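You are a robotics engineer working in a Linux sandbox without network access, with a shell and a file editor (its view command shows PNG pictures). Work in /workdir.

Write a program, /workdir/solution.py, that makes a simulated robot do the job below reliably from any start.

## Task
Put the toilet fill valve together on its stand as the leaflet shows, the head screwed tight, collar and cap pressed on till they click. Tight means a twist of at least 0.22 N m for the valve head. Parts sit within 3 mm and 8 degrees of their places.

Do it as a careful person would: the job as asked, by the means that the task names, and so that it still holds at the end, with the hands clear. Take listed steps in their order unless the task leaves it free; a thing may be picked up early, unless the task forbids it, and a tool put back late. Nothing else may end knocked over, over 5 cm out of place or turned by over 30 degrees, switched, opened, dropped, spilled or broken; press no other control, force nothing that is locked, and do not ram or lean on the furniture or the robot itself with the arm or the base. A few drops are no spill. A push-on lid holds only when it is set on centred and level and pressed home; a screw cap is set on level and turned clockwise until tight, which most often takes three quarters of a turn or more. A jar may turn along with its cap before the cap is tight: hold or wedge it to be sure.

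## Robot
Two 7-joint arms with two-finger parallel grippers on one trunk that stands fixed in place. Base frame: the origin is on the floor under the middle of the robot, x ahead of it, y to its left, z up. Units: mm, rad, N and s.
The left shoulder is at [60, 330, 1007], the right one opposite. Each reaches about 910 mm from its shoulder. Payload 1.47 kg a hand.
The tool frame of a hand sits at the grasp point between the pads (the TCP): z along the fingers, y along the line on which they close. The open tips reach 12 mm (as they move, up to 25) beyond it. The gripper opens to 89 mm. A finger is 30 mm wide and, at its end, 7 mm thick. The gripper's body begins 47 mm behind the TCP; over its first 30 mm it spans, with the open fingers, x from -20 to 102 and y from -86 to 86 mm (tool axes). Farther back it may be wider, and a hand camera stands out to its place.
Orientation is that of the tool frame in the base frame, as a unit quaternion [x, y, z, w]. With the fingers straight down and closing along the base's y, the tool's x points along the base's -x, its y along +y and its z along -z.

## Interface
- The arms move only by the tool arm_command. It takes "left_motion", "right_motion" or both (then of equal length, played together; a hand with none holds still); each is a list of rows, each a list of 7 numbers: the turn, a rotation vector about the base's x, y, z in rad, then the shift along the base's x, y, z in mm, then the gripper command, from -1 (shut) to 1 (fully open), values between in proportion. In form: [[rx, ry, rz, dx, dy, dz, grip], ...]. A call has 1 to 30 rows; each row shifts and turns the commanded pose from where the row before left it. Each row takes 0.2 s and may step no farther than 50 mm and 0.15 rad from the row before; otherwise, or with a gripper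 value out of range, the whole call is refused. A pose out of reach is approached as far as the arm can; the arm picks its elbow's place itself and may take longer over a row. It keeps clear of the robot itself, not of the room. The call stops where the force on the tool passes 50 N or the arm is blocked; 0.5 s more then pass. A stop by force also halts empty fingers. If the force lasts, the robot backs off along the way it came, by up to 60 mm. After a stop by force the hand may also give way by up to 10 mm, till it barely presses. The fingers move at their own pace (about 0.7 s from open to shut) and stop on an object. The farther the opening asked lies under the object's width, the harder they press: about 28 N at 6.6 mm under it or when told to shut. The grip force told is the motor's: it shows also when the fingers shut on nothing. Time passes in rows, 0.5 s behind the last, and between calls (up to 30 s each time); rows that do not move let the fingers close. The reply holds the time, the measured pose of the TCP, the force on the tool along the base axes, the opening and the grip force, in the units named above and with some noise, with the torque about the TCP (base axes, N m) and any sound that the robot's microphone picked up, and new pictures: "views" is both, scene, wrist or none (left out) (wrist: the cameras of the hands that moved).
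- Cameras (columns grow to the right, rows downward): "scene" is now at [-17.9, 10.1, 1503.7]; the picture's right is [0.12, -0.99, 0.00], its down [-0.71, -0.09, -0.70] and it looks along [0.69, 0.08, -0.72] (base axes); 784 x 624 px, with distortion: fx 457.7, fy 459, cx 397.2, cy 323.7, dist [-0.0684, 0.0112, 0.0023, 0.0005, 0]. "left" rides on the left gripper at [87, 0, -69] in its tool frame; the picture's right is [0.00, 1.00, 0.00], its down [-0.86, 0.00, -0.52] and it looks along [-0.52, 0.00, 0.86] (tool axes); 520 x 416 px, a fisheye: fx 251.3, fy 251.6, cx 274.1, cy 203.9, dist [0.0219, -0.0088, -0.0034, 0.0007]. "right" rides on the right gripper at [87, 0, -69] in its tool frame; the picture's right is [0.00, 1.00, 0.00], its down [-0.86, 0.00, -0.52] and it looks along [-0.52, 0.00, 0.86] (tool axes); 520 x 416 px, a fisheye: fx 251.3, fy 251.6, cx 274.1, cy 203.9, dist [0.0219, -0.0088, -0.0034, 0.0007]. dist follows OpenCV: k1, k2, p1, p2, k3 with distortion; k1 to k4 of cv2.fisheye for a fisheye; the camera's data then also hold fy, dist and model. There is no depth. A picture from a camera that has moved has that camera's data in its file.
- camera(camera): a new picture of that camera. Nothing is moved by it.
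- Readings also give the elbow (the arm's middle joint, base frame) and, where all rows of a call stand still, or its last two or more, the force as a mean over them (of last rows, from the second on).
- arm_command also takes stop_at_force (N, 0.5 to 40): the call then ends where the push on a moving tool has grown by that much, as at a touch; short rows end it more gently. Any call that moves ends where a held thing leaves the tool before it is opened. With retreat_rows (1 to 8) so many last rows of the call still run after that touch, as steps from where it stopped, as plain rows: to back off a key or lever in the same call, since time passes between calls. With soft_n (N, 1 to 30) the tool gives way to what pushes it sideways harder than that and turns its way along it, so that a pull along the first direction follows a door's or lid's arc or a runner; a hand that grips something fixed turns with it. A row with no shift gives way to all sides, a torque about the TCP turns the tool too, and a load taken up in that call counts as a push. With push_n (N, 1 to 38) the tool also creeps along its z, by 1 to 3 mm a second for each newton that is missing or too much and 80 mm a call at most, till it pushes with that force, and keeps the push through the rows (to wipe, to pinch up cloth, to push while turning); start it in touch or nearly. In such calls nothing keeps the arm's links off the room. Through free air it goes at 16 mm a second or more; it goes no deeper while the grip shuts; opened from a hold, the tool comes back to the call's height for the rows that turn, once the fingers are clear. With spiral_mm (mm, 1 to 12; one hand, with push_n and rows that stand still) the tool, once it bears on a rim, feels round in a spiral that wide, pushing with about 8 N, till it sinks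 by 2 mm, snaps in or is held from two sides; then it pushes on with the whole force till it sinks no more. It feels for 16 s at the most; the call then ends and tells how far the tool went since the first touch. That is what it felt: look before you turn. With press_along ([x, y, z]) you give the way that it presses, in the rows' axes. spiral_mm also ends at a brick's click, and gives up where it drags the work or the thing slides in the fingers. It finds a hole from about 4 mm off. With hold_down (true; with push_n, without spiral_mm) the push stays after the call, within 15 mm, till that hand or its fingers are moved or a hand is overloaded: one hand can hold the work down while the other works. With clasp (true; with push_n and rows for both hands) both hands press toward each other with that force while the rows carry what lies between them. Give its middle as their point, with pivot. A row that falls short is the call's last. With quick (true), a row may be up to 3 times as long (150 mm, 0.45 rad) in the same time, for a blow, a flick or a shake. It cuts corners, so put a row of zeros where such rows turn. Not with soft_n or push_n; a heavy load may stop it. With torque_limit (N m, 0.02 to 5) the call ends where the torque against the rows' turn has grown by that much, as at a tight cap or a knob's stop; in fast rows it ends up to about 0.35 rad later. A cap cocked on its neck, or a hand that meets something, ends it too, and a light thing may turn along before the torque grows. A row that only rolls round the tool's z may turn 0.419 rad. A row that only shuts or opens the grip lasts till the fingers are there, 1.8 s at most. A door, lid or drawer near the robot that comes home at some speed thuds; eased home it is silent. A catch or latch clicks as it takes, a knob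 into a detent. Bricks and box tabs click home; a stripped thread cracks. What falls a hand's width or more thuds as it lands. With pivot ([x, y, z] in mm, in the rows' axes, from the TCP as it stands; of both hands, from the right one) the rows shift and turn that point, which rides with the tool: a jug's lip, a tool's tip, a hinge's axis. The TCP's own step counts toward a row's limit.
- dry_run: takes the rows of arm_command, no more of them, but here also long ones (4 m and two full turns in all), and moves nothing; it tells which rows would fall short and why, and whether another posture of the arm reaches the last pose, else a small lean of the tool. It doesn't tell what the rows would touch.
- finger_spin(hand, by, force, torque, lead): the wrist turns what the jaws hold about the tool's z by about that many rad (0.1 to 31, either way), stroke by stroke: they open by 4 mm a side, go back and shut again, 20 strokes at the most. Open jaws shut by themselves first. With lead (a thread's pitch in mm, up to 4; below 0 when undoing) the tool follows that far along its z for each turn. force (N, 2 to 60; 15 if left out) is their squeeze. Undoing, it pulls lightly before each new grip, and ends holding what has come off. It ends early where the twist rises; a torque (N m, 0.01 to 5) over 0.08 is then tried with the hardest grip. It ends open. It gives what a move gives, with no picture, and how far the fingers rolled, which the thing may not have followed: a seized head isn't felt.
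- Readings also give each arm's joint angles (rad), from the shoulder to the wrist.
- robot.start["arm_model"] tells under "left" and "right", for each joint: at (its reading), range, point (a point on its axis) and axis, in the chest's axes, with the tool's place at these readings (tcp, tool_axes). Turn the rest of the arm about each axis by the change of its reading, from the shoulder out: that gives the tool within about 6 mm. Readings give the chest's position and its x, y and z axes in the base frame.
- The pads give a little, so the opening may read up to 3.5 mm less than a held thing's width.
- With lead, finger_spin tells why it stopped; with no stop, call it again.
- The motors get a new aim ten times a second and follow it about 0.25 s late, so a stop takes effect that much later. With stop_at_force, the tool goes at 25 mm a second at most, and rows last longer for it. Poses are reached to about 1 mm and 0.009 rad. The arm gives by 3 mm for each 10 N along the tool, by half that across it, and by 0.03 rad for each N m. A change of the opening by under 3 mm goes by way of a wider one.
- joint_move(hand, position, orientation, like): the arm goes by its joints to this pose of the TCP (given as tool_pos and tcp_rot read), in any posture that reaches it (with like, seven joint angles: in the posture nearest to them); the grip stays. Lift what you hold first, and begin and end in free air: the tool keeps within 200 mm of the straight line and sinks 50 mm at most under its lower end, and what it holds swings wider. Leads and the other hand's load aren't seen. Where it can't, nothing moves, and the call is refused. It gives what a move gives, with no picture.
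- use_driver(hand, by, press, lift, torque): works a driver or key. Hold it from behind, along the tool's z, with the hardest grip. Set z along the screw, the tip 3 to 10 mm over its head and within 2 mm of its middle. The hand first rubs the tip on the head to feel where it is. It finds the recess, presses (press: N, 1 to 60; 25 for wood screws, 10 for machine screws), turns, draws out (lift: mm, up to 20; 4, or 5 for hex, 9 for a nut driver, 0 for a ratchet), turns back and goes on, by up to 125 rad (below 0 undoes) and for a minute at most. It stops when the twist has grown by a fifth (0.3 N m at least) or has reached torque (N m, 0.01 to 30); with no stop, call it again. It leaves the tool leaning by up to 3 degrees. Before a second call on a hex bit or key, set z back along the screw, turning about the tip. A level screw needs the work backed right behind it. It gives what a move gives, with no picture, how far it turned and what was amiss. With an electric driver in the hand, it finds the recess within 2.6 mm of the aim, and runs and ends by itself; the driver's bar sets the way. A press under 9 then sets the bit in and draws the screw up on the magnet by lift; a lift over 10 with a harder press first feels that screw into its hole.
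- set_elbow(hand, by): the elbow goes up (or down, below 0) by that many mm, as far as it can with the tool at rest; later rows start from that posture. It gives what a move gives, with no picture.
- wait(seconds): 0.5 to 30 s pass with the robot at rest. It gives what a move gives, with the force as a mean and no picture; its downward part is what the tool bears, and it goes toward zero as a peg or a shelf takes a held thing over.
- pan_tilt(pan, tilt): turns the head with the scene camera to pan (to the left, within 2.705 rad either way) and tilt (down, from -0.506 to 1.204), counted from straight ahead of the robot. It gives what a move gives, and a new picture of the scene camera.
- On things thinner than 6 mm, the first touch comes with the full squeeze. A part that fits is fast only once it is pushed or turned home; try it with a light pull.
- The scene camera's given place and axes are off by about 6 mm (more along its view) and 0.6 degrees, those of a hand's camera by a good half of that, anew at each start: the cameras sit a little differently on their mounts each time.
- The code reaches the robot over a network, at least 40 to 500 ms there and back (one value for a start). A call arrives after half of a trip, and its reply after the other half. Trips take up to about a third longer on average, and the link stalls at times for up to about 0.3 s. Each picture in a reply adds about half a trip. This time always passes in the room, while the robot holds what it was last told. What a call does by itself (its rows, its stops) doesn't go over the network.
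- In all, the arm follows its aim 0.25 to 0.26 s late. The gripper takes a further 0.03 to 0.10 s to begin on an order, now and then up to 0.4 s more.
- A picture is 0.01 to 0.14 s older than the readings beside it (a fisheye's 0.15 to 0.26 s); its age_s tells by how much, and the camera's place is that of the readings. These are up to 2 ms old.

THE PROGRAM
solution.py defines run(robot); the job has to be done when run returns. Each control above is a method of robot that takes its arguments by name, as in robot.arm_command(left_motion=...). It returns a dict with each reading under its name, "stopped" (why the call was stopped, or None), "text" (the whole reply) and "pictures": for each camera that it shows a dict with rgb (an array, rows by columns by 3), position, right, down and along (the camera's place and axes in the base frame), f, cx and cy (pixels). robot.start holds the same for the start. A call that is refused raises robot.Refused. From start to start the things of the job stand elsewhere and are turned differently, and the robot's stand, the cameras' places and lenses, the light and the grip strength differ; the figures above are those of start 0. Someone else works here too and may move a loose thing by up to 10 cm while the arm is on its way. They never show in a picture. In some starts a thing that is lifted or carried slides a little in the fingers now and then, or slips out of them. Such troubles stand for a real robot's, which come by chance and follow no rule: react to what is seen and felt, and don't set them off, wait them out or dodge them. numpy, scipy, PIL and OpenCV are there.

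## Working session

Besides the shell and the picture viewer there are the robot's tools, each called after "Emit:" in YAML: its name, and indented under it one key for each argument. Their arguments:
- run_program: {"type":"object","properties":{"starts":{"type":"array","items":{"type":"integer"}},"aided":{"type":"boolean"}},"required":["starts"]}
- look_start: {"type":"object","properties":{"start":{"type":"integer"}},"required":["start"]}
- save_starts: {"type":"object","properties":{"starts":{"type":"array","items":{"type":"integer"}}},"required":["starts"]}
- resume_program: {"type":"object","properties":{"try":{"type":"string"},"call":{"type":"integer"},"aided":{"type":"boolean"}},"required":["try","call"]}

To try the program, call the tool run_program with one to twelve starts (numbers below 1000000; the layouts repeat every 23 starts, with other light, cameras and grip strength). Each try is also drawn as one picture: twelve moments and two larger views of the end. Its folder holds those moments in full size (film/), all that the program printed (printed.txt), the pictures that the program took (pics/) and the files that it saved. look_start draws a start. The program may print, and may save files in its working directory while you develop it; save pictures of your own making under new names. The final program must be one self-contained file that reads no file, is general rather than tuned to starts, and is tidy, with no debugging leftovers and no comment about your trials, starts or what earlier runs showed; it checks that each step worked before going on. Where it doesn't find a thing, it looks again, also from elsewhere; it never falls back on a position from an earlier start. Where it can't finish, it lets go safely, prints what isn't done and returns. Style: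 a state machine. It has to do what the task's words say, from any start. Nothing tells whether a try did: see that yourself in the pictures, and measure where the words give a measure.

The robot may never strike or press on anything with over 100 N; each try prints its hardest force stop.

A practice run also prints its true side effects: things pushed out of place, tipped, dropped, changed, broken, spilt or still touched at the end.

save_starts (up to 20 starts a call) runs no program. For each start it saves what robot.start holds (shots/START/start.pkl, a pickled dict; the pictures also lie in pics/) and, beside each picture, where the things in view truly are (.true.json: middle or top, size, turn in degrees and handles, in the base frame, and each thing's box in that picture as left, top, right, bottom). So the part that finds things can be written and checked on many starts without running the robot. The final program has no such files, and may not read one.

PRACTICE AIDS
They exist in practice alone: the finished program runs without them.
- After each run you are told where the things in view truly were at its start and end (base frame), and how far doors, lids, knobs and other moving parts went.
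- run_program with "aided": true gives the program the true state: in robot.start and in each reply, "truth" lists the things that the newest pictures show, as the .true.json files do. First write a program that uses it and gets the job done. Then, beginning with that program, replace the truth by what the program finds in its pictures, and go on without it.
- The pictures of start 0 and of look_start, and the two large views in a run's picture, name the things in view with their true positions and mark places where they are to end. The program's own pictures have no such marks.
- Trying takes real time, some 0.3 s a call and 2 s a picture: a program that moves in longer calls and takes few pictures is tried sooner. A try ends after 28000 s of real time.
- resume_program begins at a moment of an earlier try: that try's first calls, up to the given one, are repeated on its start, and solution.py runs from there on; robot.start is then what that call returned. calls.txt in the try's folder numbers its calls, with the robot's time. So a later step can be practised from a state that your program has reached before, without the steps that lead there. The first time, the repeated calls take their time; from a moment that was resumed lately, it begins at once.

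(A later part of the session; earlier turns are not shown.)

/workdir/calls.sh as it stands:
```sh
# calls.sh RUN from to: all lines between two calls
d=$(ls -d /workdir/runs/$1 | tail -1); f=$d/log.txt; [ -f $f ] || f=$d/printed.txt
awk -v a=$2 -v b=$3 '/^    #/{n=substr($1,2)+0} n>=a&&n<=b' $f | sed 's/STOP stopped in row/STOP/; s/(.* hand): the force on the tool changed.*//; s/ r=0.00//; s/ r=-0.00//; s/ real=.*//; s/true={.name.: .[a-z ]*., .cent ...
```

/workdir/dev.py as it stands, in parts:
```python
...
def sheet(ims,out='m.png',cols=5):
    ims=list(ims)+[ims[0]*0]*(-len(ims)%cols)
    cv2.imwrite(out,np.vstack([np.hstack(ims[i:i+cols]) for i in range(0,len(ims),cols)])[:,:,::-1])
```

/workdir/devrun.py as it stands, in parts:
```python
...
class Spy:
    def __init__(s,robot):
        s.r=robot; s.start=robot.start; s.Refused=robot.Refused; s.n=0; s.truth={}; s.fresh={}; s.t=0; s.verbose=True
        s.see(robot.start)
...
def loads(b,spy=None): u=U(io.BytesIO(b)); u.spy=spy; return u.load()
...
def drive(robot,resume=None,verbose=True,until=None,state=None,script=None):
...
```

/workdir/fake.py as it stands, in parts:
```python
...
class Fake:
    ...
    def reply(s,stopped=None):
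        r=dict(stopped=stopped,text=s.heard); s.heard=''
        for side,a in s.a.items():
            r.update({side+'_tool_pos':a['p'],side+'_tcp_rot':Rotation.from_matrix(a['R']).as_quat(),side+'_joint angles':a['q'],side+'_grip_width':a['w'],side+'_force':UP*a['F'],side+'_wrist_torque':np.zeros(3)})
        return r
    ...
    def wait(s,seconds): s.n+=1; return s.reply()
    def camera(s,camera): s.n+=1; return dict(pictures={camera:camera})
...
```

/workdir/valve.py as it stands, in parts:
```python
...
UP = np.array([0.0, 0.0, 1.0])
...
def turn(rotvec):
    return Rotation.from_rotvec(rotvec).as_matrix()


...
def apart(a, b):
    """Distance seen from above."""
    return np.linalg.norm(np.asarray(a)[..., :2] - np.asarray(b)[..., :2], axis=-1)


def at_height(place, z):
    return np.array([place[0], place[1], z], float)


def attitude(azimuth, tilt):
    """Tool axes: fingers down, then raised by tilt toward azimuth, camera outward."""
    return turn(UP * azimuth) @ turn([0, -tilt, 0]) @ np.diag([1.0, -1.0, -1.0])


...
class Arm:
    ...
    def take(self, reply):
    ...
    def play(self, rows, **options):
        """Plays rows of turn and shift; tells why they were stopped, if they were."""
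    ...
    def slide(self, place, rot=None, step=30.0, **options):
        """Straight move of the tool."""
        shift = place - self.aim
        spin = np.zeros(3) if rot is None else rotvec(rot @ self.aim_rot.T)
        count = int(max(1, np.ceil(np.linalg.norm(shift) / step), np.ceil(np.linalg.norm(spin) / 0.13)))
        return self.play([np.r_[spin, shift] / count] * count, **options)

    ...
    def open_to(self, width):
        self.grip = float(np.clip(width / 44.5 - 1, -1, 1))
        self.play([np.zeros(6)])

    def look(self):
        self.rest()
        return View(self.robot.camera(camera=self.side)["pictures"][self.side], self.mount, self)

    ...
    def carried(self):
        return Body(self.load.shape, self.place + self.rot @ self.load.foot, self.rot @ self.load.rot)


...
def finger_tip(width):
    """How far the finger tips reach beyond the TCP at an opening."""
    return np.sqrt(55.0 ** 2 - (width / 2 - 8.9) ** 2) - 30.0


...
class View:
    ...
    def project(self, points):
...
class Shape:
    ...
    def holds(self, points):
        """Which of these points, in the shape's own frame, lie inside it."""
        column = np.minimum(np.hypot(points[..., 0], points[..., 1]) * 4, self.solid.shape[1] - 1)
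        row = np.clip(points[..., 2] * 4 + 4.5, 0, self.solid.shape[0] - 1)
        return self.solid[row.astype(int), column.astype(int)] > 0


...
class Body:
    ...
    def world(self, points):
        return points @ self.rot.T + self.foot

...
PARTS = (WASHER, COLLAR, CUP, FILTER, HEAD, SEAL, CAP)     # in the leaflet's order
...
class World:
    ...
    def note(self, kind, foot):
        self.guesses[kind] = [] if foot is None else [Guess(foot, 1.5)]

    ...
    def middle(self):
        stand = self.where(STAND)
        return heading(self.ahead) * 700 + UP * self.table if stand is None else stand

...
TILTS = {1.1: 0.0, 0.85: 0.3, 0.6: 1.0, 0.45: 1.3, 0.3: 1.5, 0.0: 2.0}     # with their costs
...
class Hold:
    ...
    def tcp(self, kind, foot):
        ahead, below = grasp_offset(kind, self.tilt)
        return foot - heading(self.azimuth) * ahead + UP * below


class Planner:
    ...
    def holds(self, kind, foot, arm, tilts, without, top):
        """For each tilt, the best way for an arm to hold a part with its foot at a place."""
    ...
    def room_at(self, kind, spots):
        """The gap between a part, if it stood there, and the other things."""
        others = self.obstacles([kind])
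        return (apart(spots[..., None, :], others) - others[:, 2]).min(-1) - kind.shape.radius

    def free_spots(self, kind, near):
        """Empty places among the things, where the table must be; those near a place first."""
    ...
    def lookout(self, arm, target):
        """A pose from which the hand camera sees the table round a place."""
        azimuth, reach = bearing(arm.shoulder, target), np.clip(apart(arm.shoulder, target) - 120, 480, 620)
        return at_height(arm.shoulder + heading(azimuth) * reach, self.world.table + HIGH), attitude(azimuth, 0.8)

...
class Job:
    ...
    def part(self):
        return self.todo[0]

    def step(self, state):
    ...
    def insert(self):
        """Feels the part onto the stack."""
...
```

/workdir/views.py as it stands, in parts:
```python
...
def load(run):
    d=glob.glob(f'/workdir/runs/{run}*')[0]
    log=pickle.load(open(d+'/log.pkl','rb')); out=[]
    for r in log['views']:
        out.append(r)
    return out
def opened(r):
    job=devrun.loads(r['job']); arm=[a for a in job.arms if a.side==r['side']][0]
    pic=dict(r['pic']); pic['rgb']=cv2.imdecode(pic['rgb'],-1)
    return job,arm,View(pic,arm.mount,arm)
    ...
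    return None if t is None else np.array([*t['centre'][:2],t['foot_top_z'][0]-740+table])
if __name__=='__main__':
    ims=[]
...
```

View /workdir/m.png

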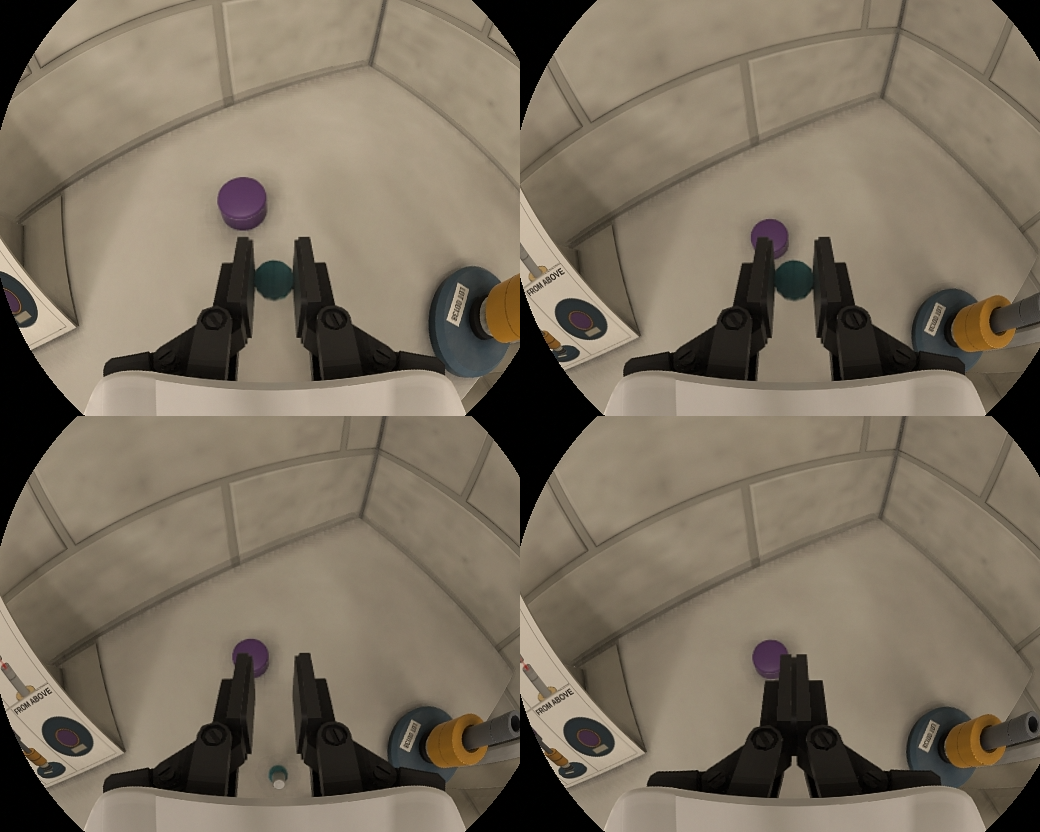

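```bash
cd /workdir; cat > solution.py <<'E'
import sys; sys.path.insert(0,'/workdir')
import devrun
from valve import *
def script(job,spy):
    arm=job.arm
    arm.slide(at_height(arm.aim,945),step=40)
    arm.grip=0
    for i in range(3):
        arm.play([np.zeros(6)],views='both')
        print('RESULT',spy.t,arm.place,arm.width,spy.fresh.get('inlet filter'),arm.reply['stopped'],arm.heard)
def run(robot): devrun.drive(robot,resume=('028_start10',168),script=script)
E
```

```text
(no output)
```

Emit:
resume_program:
  try: "028_start10"
  call: 168
  aided: true

```text
start 10: the program ran to its end; ended at 301 s after 4 calls; force stops 0; side effects: none; picture: runs/030_start10/film.png
truly, at the start (base frame, mm): valve stand middle [576.0, -226.0, 822.0], turned 113.0 degrees; cone washer middle [691.0, 359.0, 747.0], turned 47.0 degrees; float cup middle [645.0, 164.0, 765.0], turned 22.0 degrees; inlet filter middle [715.0, -75.0, 755.0], turned 166.0 degrees; valve seal middle [538.0, -25.0, 749.0], turned 12.0 degrees; lock collar middle [579.0, 47.0, 748.0], turned -151.0 degrees; valve head middle [684.0, 62.0, 757.0], turned -37.0 degrees; valve cap middle [815.0, -102.0, 754.0], turned -117.0 degrees; filter holder middle [595.0, -65.0, 748.0], turned -90.0 degrees
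truly, at the end (base frame, mm): valve stand middle [576.0, -226.0, 822.0], turned 113.0 degrees; cone washer middle [577.0, -226.0, 767.0], turned -2.0 degrees; float cup middle [576.0, -225.0, 816.0], turned -9.0 degrees; inlet filter middle [738.0, -115.0, 749.0], turned -168.0 degrees; valve seal middle [538.0, -25.0, 749.0], turned 12.0 degrees; lock collar middle [576.0, -226.0, 783.0], turned -170.0 degrees; valve cap middle [815.0, -102.0, 754.0], turned -117.0 degrees; filter holder middle [595.0, -65.0, 748.0], turned -90.0 degrees; leaflet middle [881.0, 325.0, 873.0], turned -90.0 degrees
{}
```

```bash
cd /workdir; grep RESULT runs/030_start10/log.txt | sed "s/'name': 'inlet filter', //; s/'size.*'yaw'/yaw/; s/'foot_top.*}//" | cut -c1-220
```

```text
RESULT 298.8 [702.2 -66.6 945.7] 44.6 {'centre': [750.0, -139.0, 758.0], yaw: -117.0, 'tilt': 120,  None heard: thud
RESULT 299.8 [702.2 -66.6 945.6] 44.6 {'centre': [738.0, -115.0, 749.0], yaw: -168.0, 'tilt': 79,  None heard: thud
RESULT 300.9 [702.2 -66.6 945.6] 44.6 {'centre': [738.0, -115.0, 749.0], yaw: -168.0, 'tilt': 79,  None heard: thud
```

```bash
cd /workdir; cat > exp_tilt.py <<'E'
import sys; sys.path.insert(0,'/workdir')
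import devrun,valve
from valve import *
def make(tilt,corner=None):
    def script(job,spy):
        valve.TILTS.clear(); valve.TILTS[tilt]=0
        if corner is not None:
            def go(kind,tilt):
                tip=finger_tip(kind.width)
                return tip*np.sin(tilt)-15*np.cos(tilt)-corner, kind.low+tip*np.cos(tilt)+15*np.sin(tilt)
            valve.grasp_offset=go
        st=job.choose
        while st.__name__ not in('recover','release','search','review'):
            print('==',st.__name__); st=job.step(st)
        print('RESULT',st.__name__,job.arm.place,job.take.azimuth)
        spy.wait(seconds=3); spy.camera(camera='scene')
    return script
E
cat > solution.py <<'E'
import sys; sys.path.insert(0,'/workdir')
import devrun,exp_tilt
def run(robot): devrun.drive(robot,resume=('028_start10',153),script=exp_tilt.make(0.0))
E
```

```text
(no output)
```

Emit:
resume_program:
  try: "028_start10"
  call: 153
  aided: true

```text
start 10: the program ran to its end; ended at 277 s after 1 calls; force stops 0; side effects: none; picture: runs/031_start10/film.png
truly, at the start (base frame, mm): valve stand middle [576.0, -226.0, 822.0], turned 113.0 degrees; cone washer middle [691.0, 359.0, 747.0], turned 47.0 degrees; float cup middle [645.0, 164.0, 765.0], turned 22.0 degrees; inlet filter middle [715.0, -75.0, 755.0], turned 166.0 degrees; valve seal middle [538.0, -25.0, 749.0], turned 12.0 degrees; lock collar middle [579.0, 47.0, 748.0], turned -151.0 degrees; valve head middle [684.0, 62.0, 757.0], turned -37.0 degrees; valve cap middle [815.0, -102.0, 754.0], turned -117.0 degrees; filter holder middle [595.0, -65.0, 748.0], turned -90.0 degrees
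truly, at the end (base frame, mm): valve stand middle [576.0, -226.0, 822.0], turned 113.0 degrees; cone washer middle [577.0, -226.0, 767.0], turned -2.0 degrees; float cup middle [576.0, -225.0, 816.0], turned -9.0 degrees; inlet filter middle [715.0, -75.0, 755.0], turned 166.0 degrees; valve seal middle [538.0, -25.0, 749.0], turned 12.0 degrees; lock collar middle [576.0, -226.0, 783.0], turned -170.0 degrees; valve head middle [684.0, 62.0, 757.0], turned -37.0 degrees; valve cap middle [815.0, -102.0, 754.0], turned -117.0 degrees; filter holder middle [595.0, -65.0, 748.0], turned -90.0 degrees
{'Traceback (most recent call last):': 1}
```

```bash
cd /workdir; sh calls.sh 031_start10 0 999 200 | tail -32
```

```text
== choose
RESULT search [ 499.5 -146.4 967.3] -0.27856278959653796
Traceback (most recent call last):
 File "/workdir/devrun.py", line 94, in drive
 if script: script(job,spy); st=None
 ~~~~~~^^^^^^^^^
 File "/workdir/exp_tilt.py", line 16, in script
 spy.wait(seconds=3); spy.camera(camera='scene')
 ~~~~~~~~^^^^^^^^^^^
 File "/workdir/devrun.py", line 30, in g
 if side and side+'_tool_pos' in rep and (s.verbose or rep['stopped'] or heard):
 ~~~~^~~~~~~~~~~~
TypeError: unsupported operand type(s) for +: 'function' and 'str'
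```

```bash
cd /workdir; sed -i "s/s.verbose=True$/s.verbose=True; s.side=None/; s/if script: script(job,spy); st=None/if script: spy.state=st; script(job,spy); st=None/" devrun.py; sed -i 's/st=job.choose/st=spy.state/' exp_tilt.py
```

```text
(no output)
```

Emit:
resume_program:
  try: "028_start10"
  call: 153
  aided: true

```text
start 10: the program ran to its end; ended at 328 s after 35 calls; force stops 0; side effects: fv filter is still touched; picture: runs/032_start10/film.png
truly, at the start (base frame, mm): valve stand middle [576.0, -226.0, 822.0], turned 113.0 degrees; cone washer middle [691.0, 359.0, 747.0], turned 47.0 degrees; float cup middle [645.0, 164.0, 765.0], turned 22.0 degrees; inlet filter middle [715.0, -75.0, 755.0], turned 166.0 degrees; valve seal middle [538.0, -25.0, 749.0], turned 12.0 degrees; lock collar middle [579.0, 47.0, 748.0], turned -151.0 degrees; valve head middle [684.0, 62.0, 757.0], turned -37.0 degrees; valve cap middle [815.0, -102.0, 754.0], turned -117.0 degrees; filter holder middle [595.0, -65.0, 748.0], turned -90.0 degrees
truly, at the end (base frame, mm): valve stand middle [576.0, -226.0, 822.0], turned 113.0 degrees; cone washer middle [577.0, -226.0, 767.0], turned -2.0 degrees; float cup middle [576.0, -225.0, 816.0], turned -9.0 degrees; inlet filter middle [576.0, -226.0, 900.0], turned 156.0 degrees; valve seal middle [538.0, -25.0, 749.0], turned 12.0 degrees; lock collar middle [576.0, -226.0, 783.0], turned -170.0 degrees; valve head middle [684.0, 62.0, 757.0], turned -37.0 degrees; valve cap middle [815.0, -102.0, 754.0], turned -117.0 degrees; filter holder middle [595.0, -65.0, 748.0], turned -90.0 degrees
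{}
```

```bash
cd /workdir; sh calls.sh 032_start10 0 999 200 | tail -32
```

```text
 #162 288 r w d=[0 0 0] p=[714.8, -75.6, 824.6] F=[-0.1, 0.14, 0.1] Tz=0.01 w=34.8 
 observe filter*:2.0/1
 #164 290 r a d=[ 0.4 -0.2 0. ] p=[714.8, -75.7, 824.6] F=[-0.3, -0.4, -0.1] Tz=-0.02 w=34.8 
 #165 292 r a d=[ 0. 0. -37.] p=[715.2, -75.5, 787.4] F=[0.2, -0.1, -0.1] Tz=-0.05 w=34.8 4 
 #166 293 r a d=[-0.1 -0. -1.2] p=[715.0, -75.8, 785.9] F=[0.2, -0.6, -0.2] Tz=0.0 w=34.8 
 #167 294 r a d=[0. 0. 0.] p=[715.0, -75.8, 785.9] F=[-0.13, 0.21, -0.16] Tz=0.01 w=20.5 
 #168 296 r a d=[ 0. 0. 50.] p=[715.6, -75.9, 835.3] F=[0.7, 0.3, -0.3] Tz=0.07 w=20.5 
== offer
 #169 297 r a d=[ 0. 0. 53.7] p=[713.7, -74.7, 889.1] F=[-0.5, -0.1, 0.3] Tz=0.0 w=20.5 
 #170 300 r j d=[0 0 0] p=[476.5, -248.0, 1039.9] F=[0.3, -0.6, -0.2] Tz=-0.03 w=20.5 [0.222, -0.185, -0.024, 2.028, -0.003, 1.297, 0.002]
 #171 304 r a d=[ 0. 0. -68.5] p=[476.5, -248.2, 970.9] F=[-0.6, 0.6, 0.0] Tz=0.02 w=20.5 6 
 #172 305 r w d=[0 0 0] p=[476.5, -248.1, 971.1] F=[-0.02, 0.16, -0.2] Tz=-0.01 w=20.5 
 fit_held shift=[-0.59 -1.22 0.25] lean=0.1 support=0.95 err=[-0.9 -1.2 -0.8] tilt=0
 locate shift=[2.06 2.39 0. ] support=0.73 err=[ 0.2 -0.5 -0.2] tilt=0
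 #174 307 r w d=[0 0 0] p=[476.4, -248.1, 971.1] F=[0.02, 0.04, -0.16] Tz=-0.01 w=20.5 
 fit_held shift=[-0.52 -1.24 0.23] lean=0.1 support=0.95 err=[-0.9 -1.2 -0.8] tilt=0
 locate shift=[0. 0.01 0. ] support=0.73 err=[ 0.2 -0.5 -0.2] tilt=0
== insert
 #176 310 r a d=[100.5 22.8 0. ] p=[577.2, -225.7, 970.2] F=[0.2, -0.5, -0.4] Tz=0.0 w=20.4 
 #177 312 r a d=[ -0.6 0.3 -16. ] p=[574.8, -225.6, 955.1] F=[-0.1, 0.0, -0.4] Tz=-0.01 w=20.4 5 
 #178 312 r a d=[ 1.2 0.1 -0.7] p=[576.1, -224.2, 954.3] F=[0.5, 0.3, 0.5] Tz=0.01 w=20.4 
 #179 313 r a d=[ 0.3 -0.8 -0.1] p=[576.1, -225.9, 954.5] F=[0.2, -0.6, -0.3] Tz=0.0 w=20.4 
 #180 314 r a d=[ 0.3 0.3 -0.2] p=[577.2, -225.7, 954.5] F=[-0.2, -0.1, -0.2] Tz=-0.01 w=20.4 
 #181 316 r a d=[ 0. 0. -9.] p=[577.4, -225.1, 949.5] F=[-0.6, -0.2, 0.0] Tz=0.01 w=20.4 4 STOP 5 
 #182 317 r a d=[ 1.2 -0.1 -4. ] p=[577.5, -225.5, 949.2] F=[-4.7, -0.6, 5.3] Tz=0.0 w=20.4 
 #183 319 r a d=[-2.4 1.2 0. ] p=[577.1, -225.3, 949.0] F=[-1.5, -3.1, 5.7] Tz=-0.01 w=20.4 
 #184 320 r a d=[ 0.6 -3. 0. ] p=[576.3, -226.7, 945.1] F=[-0.7, 1.1, 0.3] Tz=0.0 w=20.4 
 #185 321 r a d=[-0.5 0.3 0. ] p=[576.3, -226.7, 945.1] F=[-0.2, 1.7, -1.3] Tz=-0.01 w=20.4 
== lower
 #186 324 r a d=[ 0. 0. -21.4] p=[576.0, -226.7, 930.7] F=[-0.2, 1.1, 0.9] Tz=0.0 w=20.4 4 STOP 14 
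RESULT release [ 576. -226.7 930.7] 0.37093295523127473
 #187 328 r w d=[0 0 0] p=[576.0, -226.7, 930.7] F=[0.01, 0.37, 0.3] Tz=-0.01 w=20.4 
```

```bash
cd /workdir; cat > exp_drop.py <<'E'
import sys; sys.path.insert(0,'/workdir')
import devrun,valve
from valve import *
def script(job,spy):
    W,P=job.world,job.planner
    st=spy.state
    while st.__name__!='choose': st=job.step(st)
    rng=np.random.default_rng(int(abs(spy.start['left_tool_pos'][0])*10))
    def truth(k):
        spy.camera(camera='scene'); return spy.truth[k.name]
    def take(k):
        job.todo=[k]; job.steps=0; st=job.choose
        while st.__name__ in('choose','approach','grasp'): st=job.step(st)
        return st.__name__ in('offer','set_down')
    for i,k in enumerate(PARTS):
      for mode in ('flat',rng.choice(['side','flip'])):
        try:
            if not take(k): print('RESULT could not take',k.name); break
            arm=job.arm; hold=job.take; foot=W.vacated[-1]
            spots=P.free_spots(k,W.middle()*0+[680,0,740]); hold=None
            for spot in spots[:60]:
                hold=P.holds(k,spot,arm,[job.take.tilt],[k],200).get(job.take.tilt)
                if hold and P.room_at(k,spot)>45: break
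            p=hold.tcp(k,spot)
            job.go(arm,p+UP*(185 if mode=='flat' else 150),hold.rot)
            if mode=='side':
                job.go(arm,at_height(spot,W.table+75),attitude(hold.azimuth+rng.uniform(-.6,.6),hold.tilt-1.57))
            if mode=='flip':
                R=attitude(hold.azimuth,1.4)@turn([0,0,2.9]); job.go(arm,at_height(spot,W.table+135),R)
            at=arm.carried().world(UP*k.shape.height/2)
            arm.open_to(89); arm.load=None; spy.wait(seconds=2); arm.slide(at_height(arm.aim,W.table+230))
            job.go(arm,*P.lookout(arm,spot)); arm.look(); t=spy.truth[k.name]; c=np.array(t['centre'])
            print('RESULT',k.name,mode,'from',at,'moved',apart(at,c).round(),t['centre'],'tilt',t['tilt'],'yaw',t['yaw'])
            if c[2]<700: break
            f=at_height(c,W.table); W.note(k,f)
            if t['tilt']<5: continue
            for a in job.arms:
                hs=P.holds(k,f,a,[1.1,0.6,0.0],[k],200)
                for h in hs.values():
                    for z in (200,90):
                        job.go(a,at_height(h.tcp(k,f),W.table+z),h.rot); a.open_to(89); a.look()
                if hs: break
            break
        except (Trouble,spy.Refused) as e:
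            print('RESULT trouble',k.name,e); job.arm.open_to(89); job.arm.load=None; break
E
cat > solution.py <<'E'
import sys; sys.path.insert(0,'/workdir')
import devrun,exp_drop
def run(robot): devrun.drive(robot,script=exp_drop.script)
E
```

```text
(no output)
```

Emit:
run_program:
  starts: [0,2,8,20]
  aided: true

```text
start 0: the program ran to its end; ended at 676 s after 416 calls; force stops 0; side effects: fv float on the floor; picture: runs/033_start0/film.png
truly, at the start (base frame, mm): valve stand middle [697.0, 56.0, 822.0], turned -92.0 degrees; cone washer middle [589.0, 47.0, 747.0], turned -15.0 degrees; float cup middle [624.0, 206.0, 765.0], turned -72.0 degrees; inlet filter middle [687.0, -225.0, 755.0], turned 175.0 degrees; valve seal middle [676.0, -101.0, 749.0], turned -119.0 degrees; lock collar middle [668.0, 313.0, 748.0], turned -157.0 degrees; valve head middle [703.0, -171.0, 757.0], turned -6.0 degrees; valve cap middle [830.0, -9.0, 754.0], turned 2.0 degrees; filter holder middle [595.0, -65.0, 748.0], turned -90.0 degrees
truly, at the end (base frame, mm): valve stand middle [697.0, 56.0, 822.0], turned -92.0 degrees; cone washer middle [801.0, -47.0, 747.0], turned -63.0 degrees; float cup middle [768.0, 193.0, 25.0], turned -44.0 degrees; inlet filter middle [723.0, 219.0, 749.0], turned -108.0 degrees; valve seal middle [698.0, -80.0, 749.0], turned -117.0 degrees; lock collar middle [721.0, 296.0, 748.0], turned -39.0 degrees; valve head middle [639.0, -189.0, 757.0], turned -10.0 degrees; valve cap middle [653.0, 134.0, 754.0], turned 3.0 degrees; filter holder middle [595.0, -65.0, 748.0], turned -90.0 degrees; leaflet middle [881.0, 325.0, 873.0], turned -90.0 degrees
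{}

start 2: the program ran to its end; ended at 779 s after 449 calls; force stops 0; side effects: none; picture: runs/033_start2/film.png
truly, at the start (base frame, mm): valve stand middle [702.0, 113.0, 822.0], turned -1.0 degrees; cone washer middle [706.0, 323.0, 747.0], turned -12.0 degrees; float cup middle [582.0, 18.0, 765.0], turned 82.0 degrees; inlet filter middle [559.0, 99.0, 755.0], turned -14.0 degrees; valve seal middle [701.0, -86.0, 749.0], turned -101.0 degrees; lock collar middle [618.0, 297.0, 748.0], turned -138.0 degrees; valve head middle [616.0, -201.0, 757.0], turned -174.0 degrees; valve cap middle [856.0, -80.0, 754.0], turned 126.0 degrees; filter holder middle [595.0, -65.0, 748.0], turned -90.0 degrees
truly, at the end (base frame, mm): valve stand middle [702.0, 113.0, 822.0], turned -1.0 degrees; cone washer middle [778.0, -79.0, 747.0], turned -67.0 degrees; float cup middle [777.0, -6.0, 768.0], turned 146.0 degrees; inlet filter middle [674.0, -130.0, 749.0], turned 1.0 degrees; valve seal middle [623.0, -188.0, 749.0], turned -157.0 degrees; lock collar middle [734.0, -56.0, 748.0], turned 48.0 degrees; valve head middle [577.0, 39.0, 757.0], turned -62.0 degrees; valve cap middle [614.0, 209.0, 754.0], turned -30.0 degrees; leaflet middle [884.0, 321.0, 873.0], turned -93.0 degrees; filter holder middle [595.0, -65.0, 748.0], turned -90.0 degrees
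{}

start 8: the program ran to its end; ended at 121 s after 66 calls; force stops 0; side effects: fv washer is still touched; picture: runs/033_start8/film.png
truly, at the start (base frame, mm): valve stand middle [699.0, 62.0, 822.0], turned -93.0 degrees; cone washer middle [700.0, 191.0, 747.0], turned 49.0 degrees; float cup middle [736.0, -115.0, 765.0], turned 1.0 degrees; inlet filter middle [627.0, 164.0, 755.0], turned -126.0 degrees; valve seal middle [594.0, 26.0, 749.0], turned -32.0 degrees; lock collar middle [698.0, 272.0, 748.0], turned -48.0 degrees; valve head middle [638.0, -208.0, 757.0], turned -94.0 degrees; valve cap middle [840.0, -160.0, 754.0], turned 20.0 degrees; filter holder middle [595.0, -65.0, 748.0], turned -90.0 degrees
truly, at the end (base frame, mm): valve stand middle [699.0, 62.0, 822.0], turned -93.0 degrees; cone washer middle [699.0, 192.0, 798.0], turned 49.0 degrees; float cup middle [736.0, -115.0, 765.0], turned 1.0 degrees; inlet filter middle [627.0, 164.0, 755.0], turned -126.0 degrees; valve seal middle [594.0, 26.0, 749.0], turned -32.0 degrees; lock collar middle [698.0, 272.0, 748.0], turned -48.0 degrees; valve head middle [638.0, -208.0, 757.0], turned -94.0 degrees; valve cap middle [840.0, -160.0, 754.0], turned 20.0 degrees; leaflet middle [885.0, 293.0, 873.0], turned -91.0 degrees; filter holder middle [595.0, -65.0, 748.0], turned -90.0 degrees
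{'Traceback (most recent call last):': 1}

start 20: the program ran to its end; ended at 682 s after 439 calls; force stops 0; side effects: none; picture: runs/033_start20/film.png
truly, at the start (base frame, mm): valve stand middle [682.0, -16.0, 822.0], turned 123.0 degrees; cone washer middle [617.0, 143.0, 747.0], turned -122.0 degrees; float cup middle [734.0, 132.0, 765.0], turned 95.0 degrees; inlet filter middle [584.0, -320.0, 755.0], turned -94.0 degrees; valve seal middle [560.0, 74.0, 749.0], turned -139.0 degrees; lock collar middle [644.0, 298.0, 748.0], turned -140.0 degrees; valve head middle [790.0, -266.0, 757.0], turned -100.0 degrees; valve cap middle [680.0, -191.0, 754.0], turned -10.0 degrees; filter holder middle [595.0, -165.0, 748.0], turned -90.0 degrees
truly, at the end (base frame, mm): valve stand middle [682.0, -16.0, 822.0], turned 123.0 degrees; cone washer middle [630.0, 180.0, 747.0], turned 66.0 degrees; float cup middle [729.0, 100.0, 768.0], turned 81.0 degrees; inlet filter middle [683.0, 173.0, 754.0], turned 2.0 degrees; valve seal middle [702.0, 51.0, 749.0], turned 178.0 degrees; lock collar middle [617.0, 280.0, 748.0], turned -47.0 degrees; valve head middle [769.0, -20.0, 757.0], turned -85.0 degrees; valve cap middle [551.0, 61.0, 754.0], turned 102.0 degrees; filter holder middle [595.0, -165.0, 748.0], turned -90.0 degrees; leaflet middle [878.0, 209.0, 873.0], turned -90.0 degrees
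{'Setback: the valve head is out of reach.': 1}
```

```bash
cd /workdir; grep -H 'RESULT\|Setback\|Error' runs/033*/log.txt | cut -c10-200
```

```text
start0/log.txt:RESULT cone washer flat from [768.51 -85.53 930.32] moved 50.0 [801.0, -47.0, 747.0] tilt 180 yaw -63.0
start0/log.txt:RESULT lock collar flat from [668.1  294.18 932.09] moved 9.0 [670.0, 285.0, 748.0] tilt 0 yaw -162.0
start0/log.txt:RESULT lock collar side from [650.77 296.23 796.64] moved 70.0 [721.0, 296.0, 748.0] tilt 180 yaw -39.0
start0/log.txt:RESULT float cup flat from [627.42 193.58 947.8 ] moved 141.0 [768.0, 193.0, 25.0] tilt 0 yaw -44.0
start0/log.txt:RESULT inlet filter flat from [628.14 173.91 937.84] moved 105.0 [723.0, 219.0, 749.0] tilt 79 yaw -108.0
start0/log.txt:RESULT valve head flat from [ 688.64 -204.63  938.71] moved 3.0 [686.0, -203.0, 757.0] tilt 0 yaw -1.0
start0/log.txt:RESULT valve head side from [ 684.15 -200.86  794.1 ] moved 47.0 [639.0, -189.0, 757.0] tilt 0 yaw -10.0
start0/log.txt:RESULT valve seal flat from [708.14 -86.45 932.  ] moved 4.0 [712.0, -88.0, 749.0] tilt 0 yaw -105.0
start0/log.txt:RESULT valve seal side from [701.38 -78.35 786.65] moved 4.0 [698.0, -80.0, 749.0] tilt 0 yaw -117.0
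start0/log.txt:RESULT valve cap flat from [627.9  194.56 938.21] moved 66.0 [653.0, 134.0, 754.0] tilt 180 yaw 3.0
start2/log.txt:RESULT cone washer flat from [760.9  -14.22 930.68] moved 1.0 [761.0, -13.0, 747.0] tilt 0 yaw -44.0
start2/log.txt:RESULT cone washer flip from [779.05 -22.66 881.36] moved 56.0 [778.0, -79.0, 747.0] tilt 0 yaw -67.0
start2/log.txt:RESULT lock collar flat from [760.25   3.46 930.89] moved 2.0 [760.0, 5.0, 748.0] tilt 0 yaw -135.0
start2/log.txt:RESULT lock collar flip from [777.79  15.19 882.14] moved 84.0 [734.0, -56.0, 748.0] tilt 0 yaw 48.0
start2/log.txt:RESULT float cup flat from [798.8   23.88 949.51] moved 37.0 [777.0, -6.0, 768.0] tilt 90 yaw 146.0
start2/log.txt:RESULT inlet filter flat from [658.54   4.35 937.78] moved 135.0 [674.0, -130.0, 749.0] tilt 79 yaw 1.0
start2/log.txt:RESULT valve head flat from [578.06  39.59 940.25] moved 1.0 [577.0, 39.0, 757.0] tilt 180 yaw -62.0
start2/log.txt:RESULT valve seal flat from [657.09   0.22 931.01] moved 31.0 [645.0, 29.0, 749.0] tilt 0 yaw -99.0
start2/log.txt:RESULT valve seal side from [ 612.11 -172.67  787.22] moved 19.0 [623.0, -188.0, 749.0] tilt 121 yaw -157.0
start2/log.txt:RESULT valve cap flat from [599.37 219.93 937.71] moved 25.0 [624.0, 216.0, 754.0] tilt 0 yaw 152.0
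start2/log.txt:RESULT valve cap flip from [609.59 234.36 879.68] moved 26.0 [614.0, 209.0, 754.0] tilt 180 yaw -30.0
start20/log.txt:RESULT cone washer flat from [619.97 159.58 931.4 ] moved 23.0 [630.0, 180.0, 747.0] tilt 180 yaw 66.0
start20/log.txt:RESULT lock collar flat from [639.86 279.62 932.32] moved 23.0 [617.0, 280.0, 748.0] tilt 180 yaw -47.0
start20/log.txt:RESULT float cup flat from [719.98 119.91 948.55] moved 23.0 [704.0, 103.0, 765.0] tilt 0 yaw 93.0
start20/log.txt:RESULT float cup side from [707.49 121.57 794.57] moved 30.0 [729.0, 100.0, 768.0] tilt 90 yaw 81.0
start20/log.txt:RESULT inlet filter flat from [640.56 100.52 937.4 ] moved 84.0 [683.0, 173.0, 754.0] tilt 180 yaw 2.0
start20/log.txt:RESULT valve head flat from [ 760.1  -119.81  940.72] moved 100.0 [769.0, -20.0, 757.0] tilt 0 yaw -85.0
start20/log.txt:Setback: the valve head is out of reach.
start20/log.txt:RESULT could not take valve head
start20/log.txt:RESULT valve seal flat from [580.65  79.95 930.73] moved 2.0 [580.0, 82.0, 749.0] tilt 0 yaw -138.0
start20/log.txt:RESULT valve seal flip from [596.93  97.8  885.27] moved 115.0 [702.0, 51.0, 749.0] tilt 121 yaw 178.0
start20/log.txt:RESULT valve cap flat from [580.09  80.4  937.53] moved 2.0 [580.0, 78.0, 754.0] tilt 0 yaw 16.0
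start20/log.txt:RESULT valve cap flip from [594.3   94.5  879.94] moved 55.0 [551.0, 61.0, 754.0] tilt 180 yaw 102.0
start8/log.txt:AttributeError: 'NoneType' object has no attribute 'tcp'
```

```bash
cd /workdir; cat > crops.py <<'E'
from views import *
def items(runs):
    for run in runs:
        for r in load(run):
            job=devrun.loads(r['job'])
            if not job.todo: continue
            t=r['truth'].get(job.part.name)
            if t is None or t['centre'][2]<700 or t['centre'][2]>790: continue
            yield run,r,job.part,t
def crop(view,c,R=45,size=250):
    p=view.project(np.array(c,float)[None])[0]; r=R*250/np.linalg.norm(view.place-c); s=size/2/r
    im=cv2.warpAffine(view.image,np.array([[s,0,size/2-s*p[0]],[0,s,size/2-s*p[1]]]),(size,size),flags=cv2.INTER_CUBIC)
    return np.clip((np.clip(im,0,255)/255.)**0.7*255,0,255).astype(np.uint8)
if __name__=='__main__':
    names=sys.argv[1].split(','); ims=[]; cnt={}
    for run,r,k,t in items(sys.argv[2:]):
        if k.name.split()[-1] not in names: continue
        job,arm,view=opened(r); d=np.linalg.norm(view.place-t['centre'])
        key=(run,k.name,t['tilt'])
        if d>240 or cnt.get(key,0)>=(2 if t['tilt'] else 1): continue
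        cnt[key]=cnt.get(key,0)+1
        im=crop(view,t['centre'],k.shape.radius+18); cv2.putText(im,f"{run[4:]} {r['n']} t{t['tilt']} d{d:.0f}",(3,14),0,0.45,(255,255,0),1); ims.append(im)
    sheet(ims,cols=5)
E
python crops.py washer,collar,cup 033_start0 033_start2/ 033_start20 2>&1 | tail -3; cp m.png m2.png; python crops.py filter,head,seal,cap 033_start0 033_start2/ 033_start20 2>&1 | tail -3
```

```text
    log=pickle.load(open(d+'/log.pkl','rb')); out=[]
                    ~~~~^^^^^^^^^^^^^^^^^^^
NotADirectoryError: [Errno 20] Not a directory: '/workdir/runs/033_start2/log.txt/log.pkl'
    log=pickle.load(open(d+'/log.pkl','rb')); out=[]
                    ~~~~^^^^^^^^^^^^^^^^^^^
NotADirectoryError: [Errno 20] Not a directory: '/workdir/runs/033_start2/log.txt/log.pkl'
```

View /workdir/m2.png

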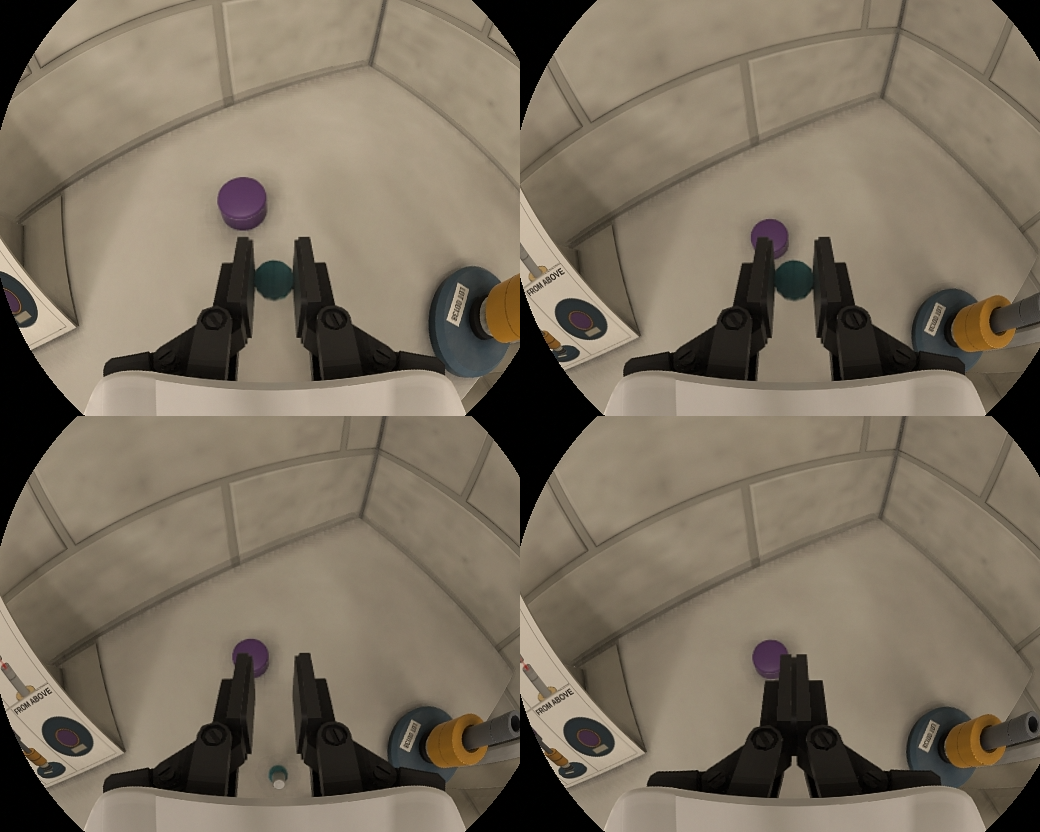

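View /workdir/m.png

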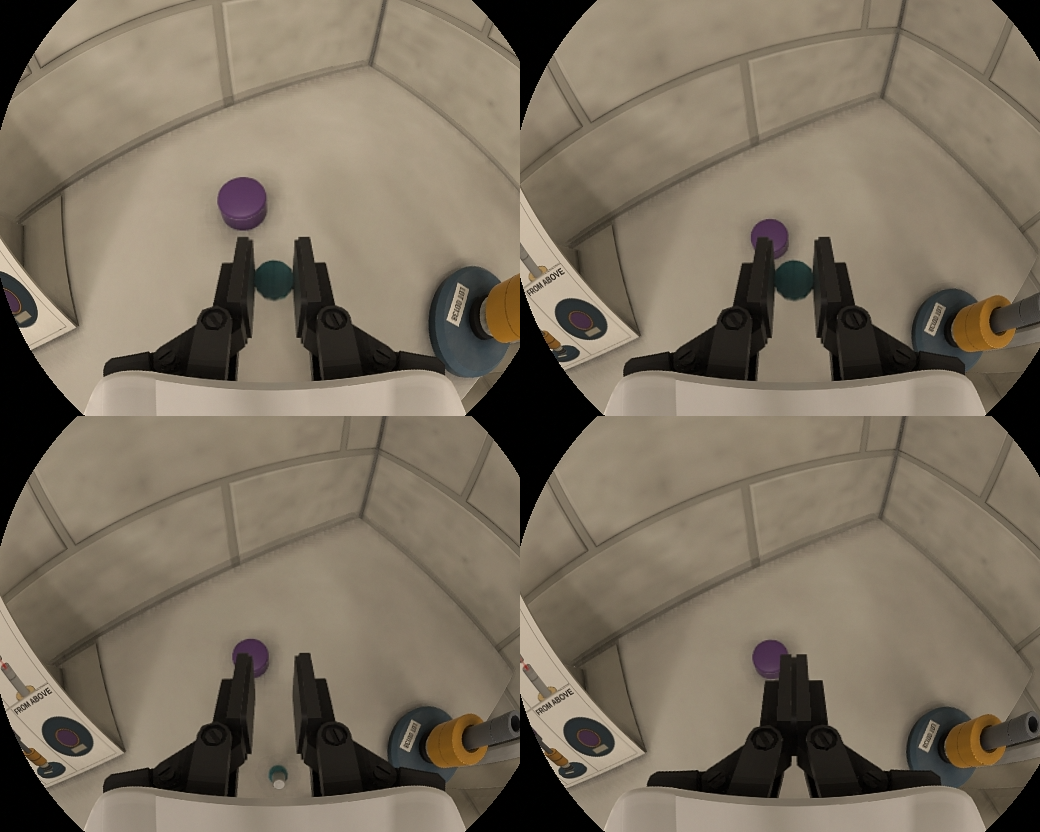

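```bash
cd /workdir; sed -i "s|d=glob.glob(f'/workdir/runs/{run}\*')\[0\]|d=sorted(glob.glob(f'/workdir/runs/{run}*'))[0]|" views.py; python crops.py washer,collar,cup 033_start0 033_start2 033_start20 2>&1 | tail -3; cp m.png m2.png; python crops.py filter,head,seal,cap 033_start0 033_start2 033_start20 2>&1 | tail -3
```

```text
(no output)
```

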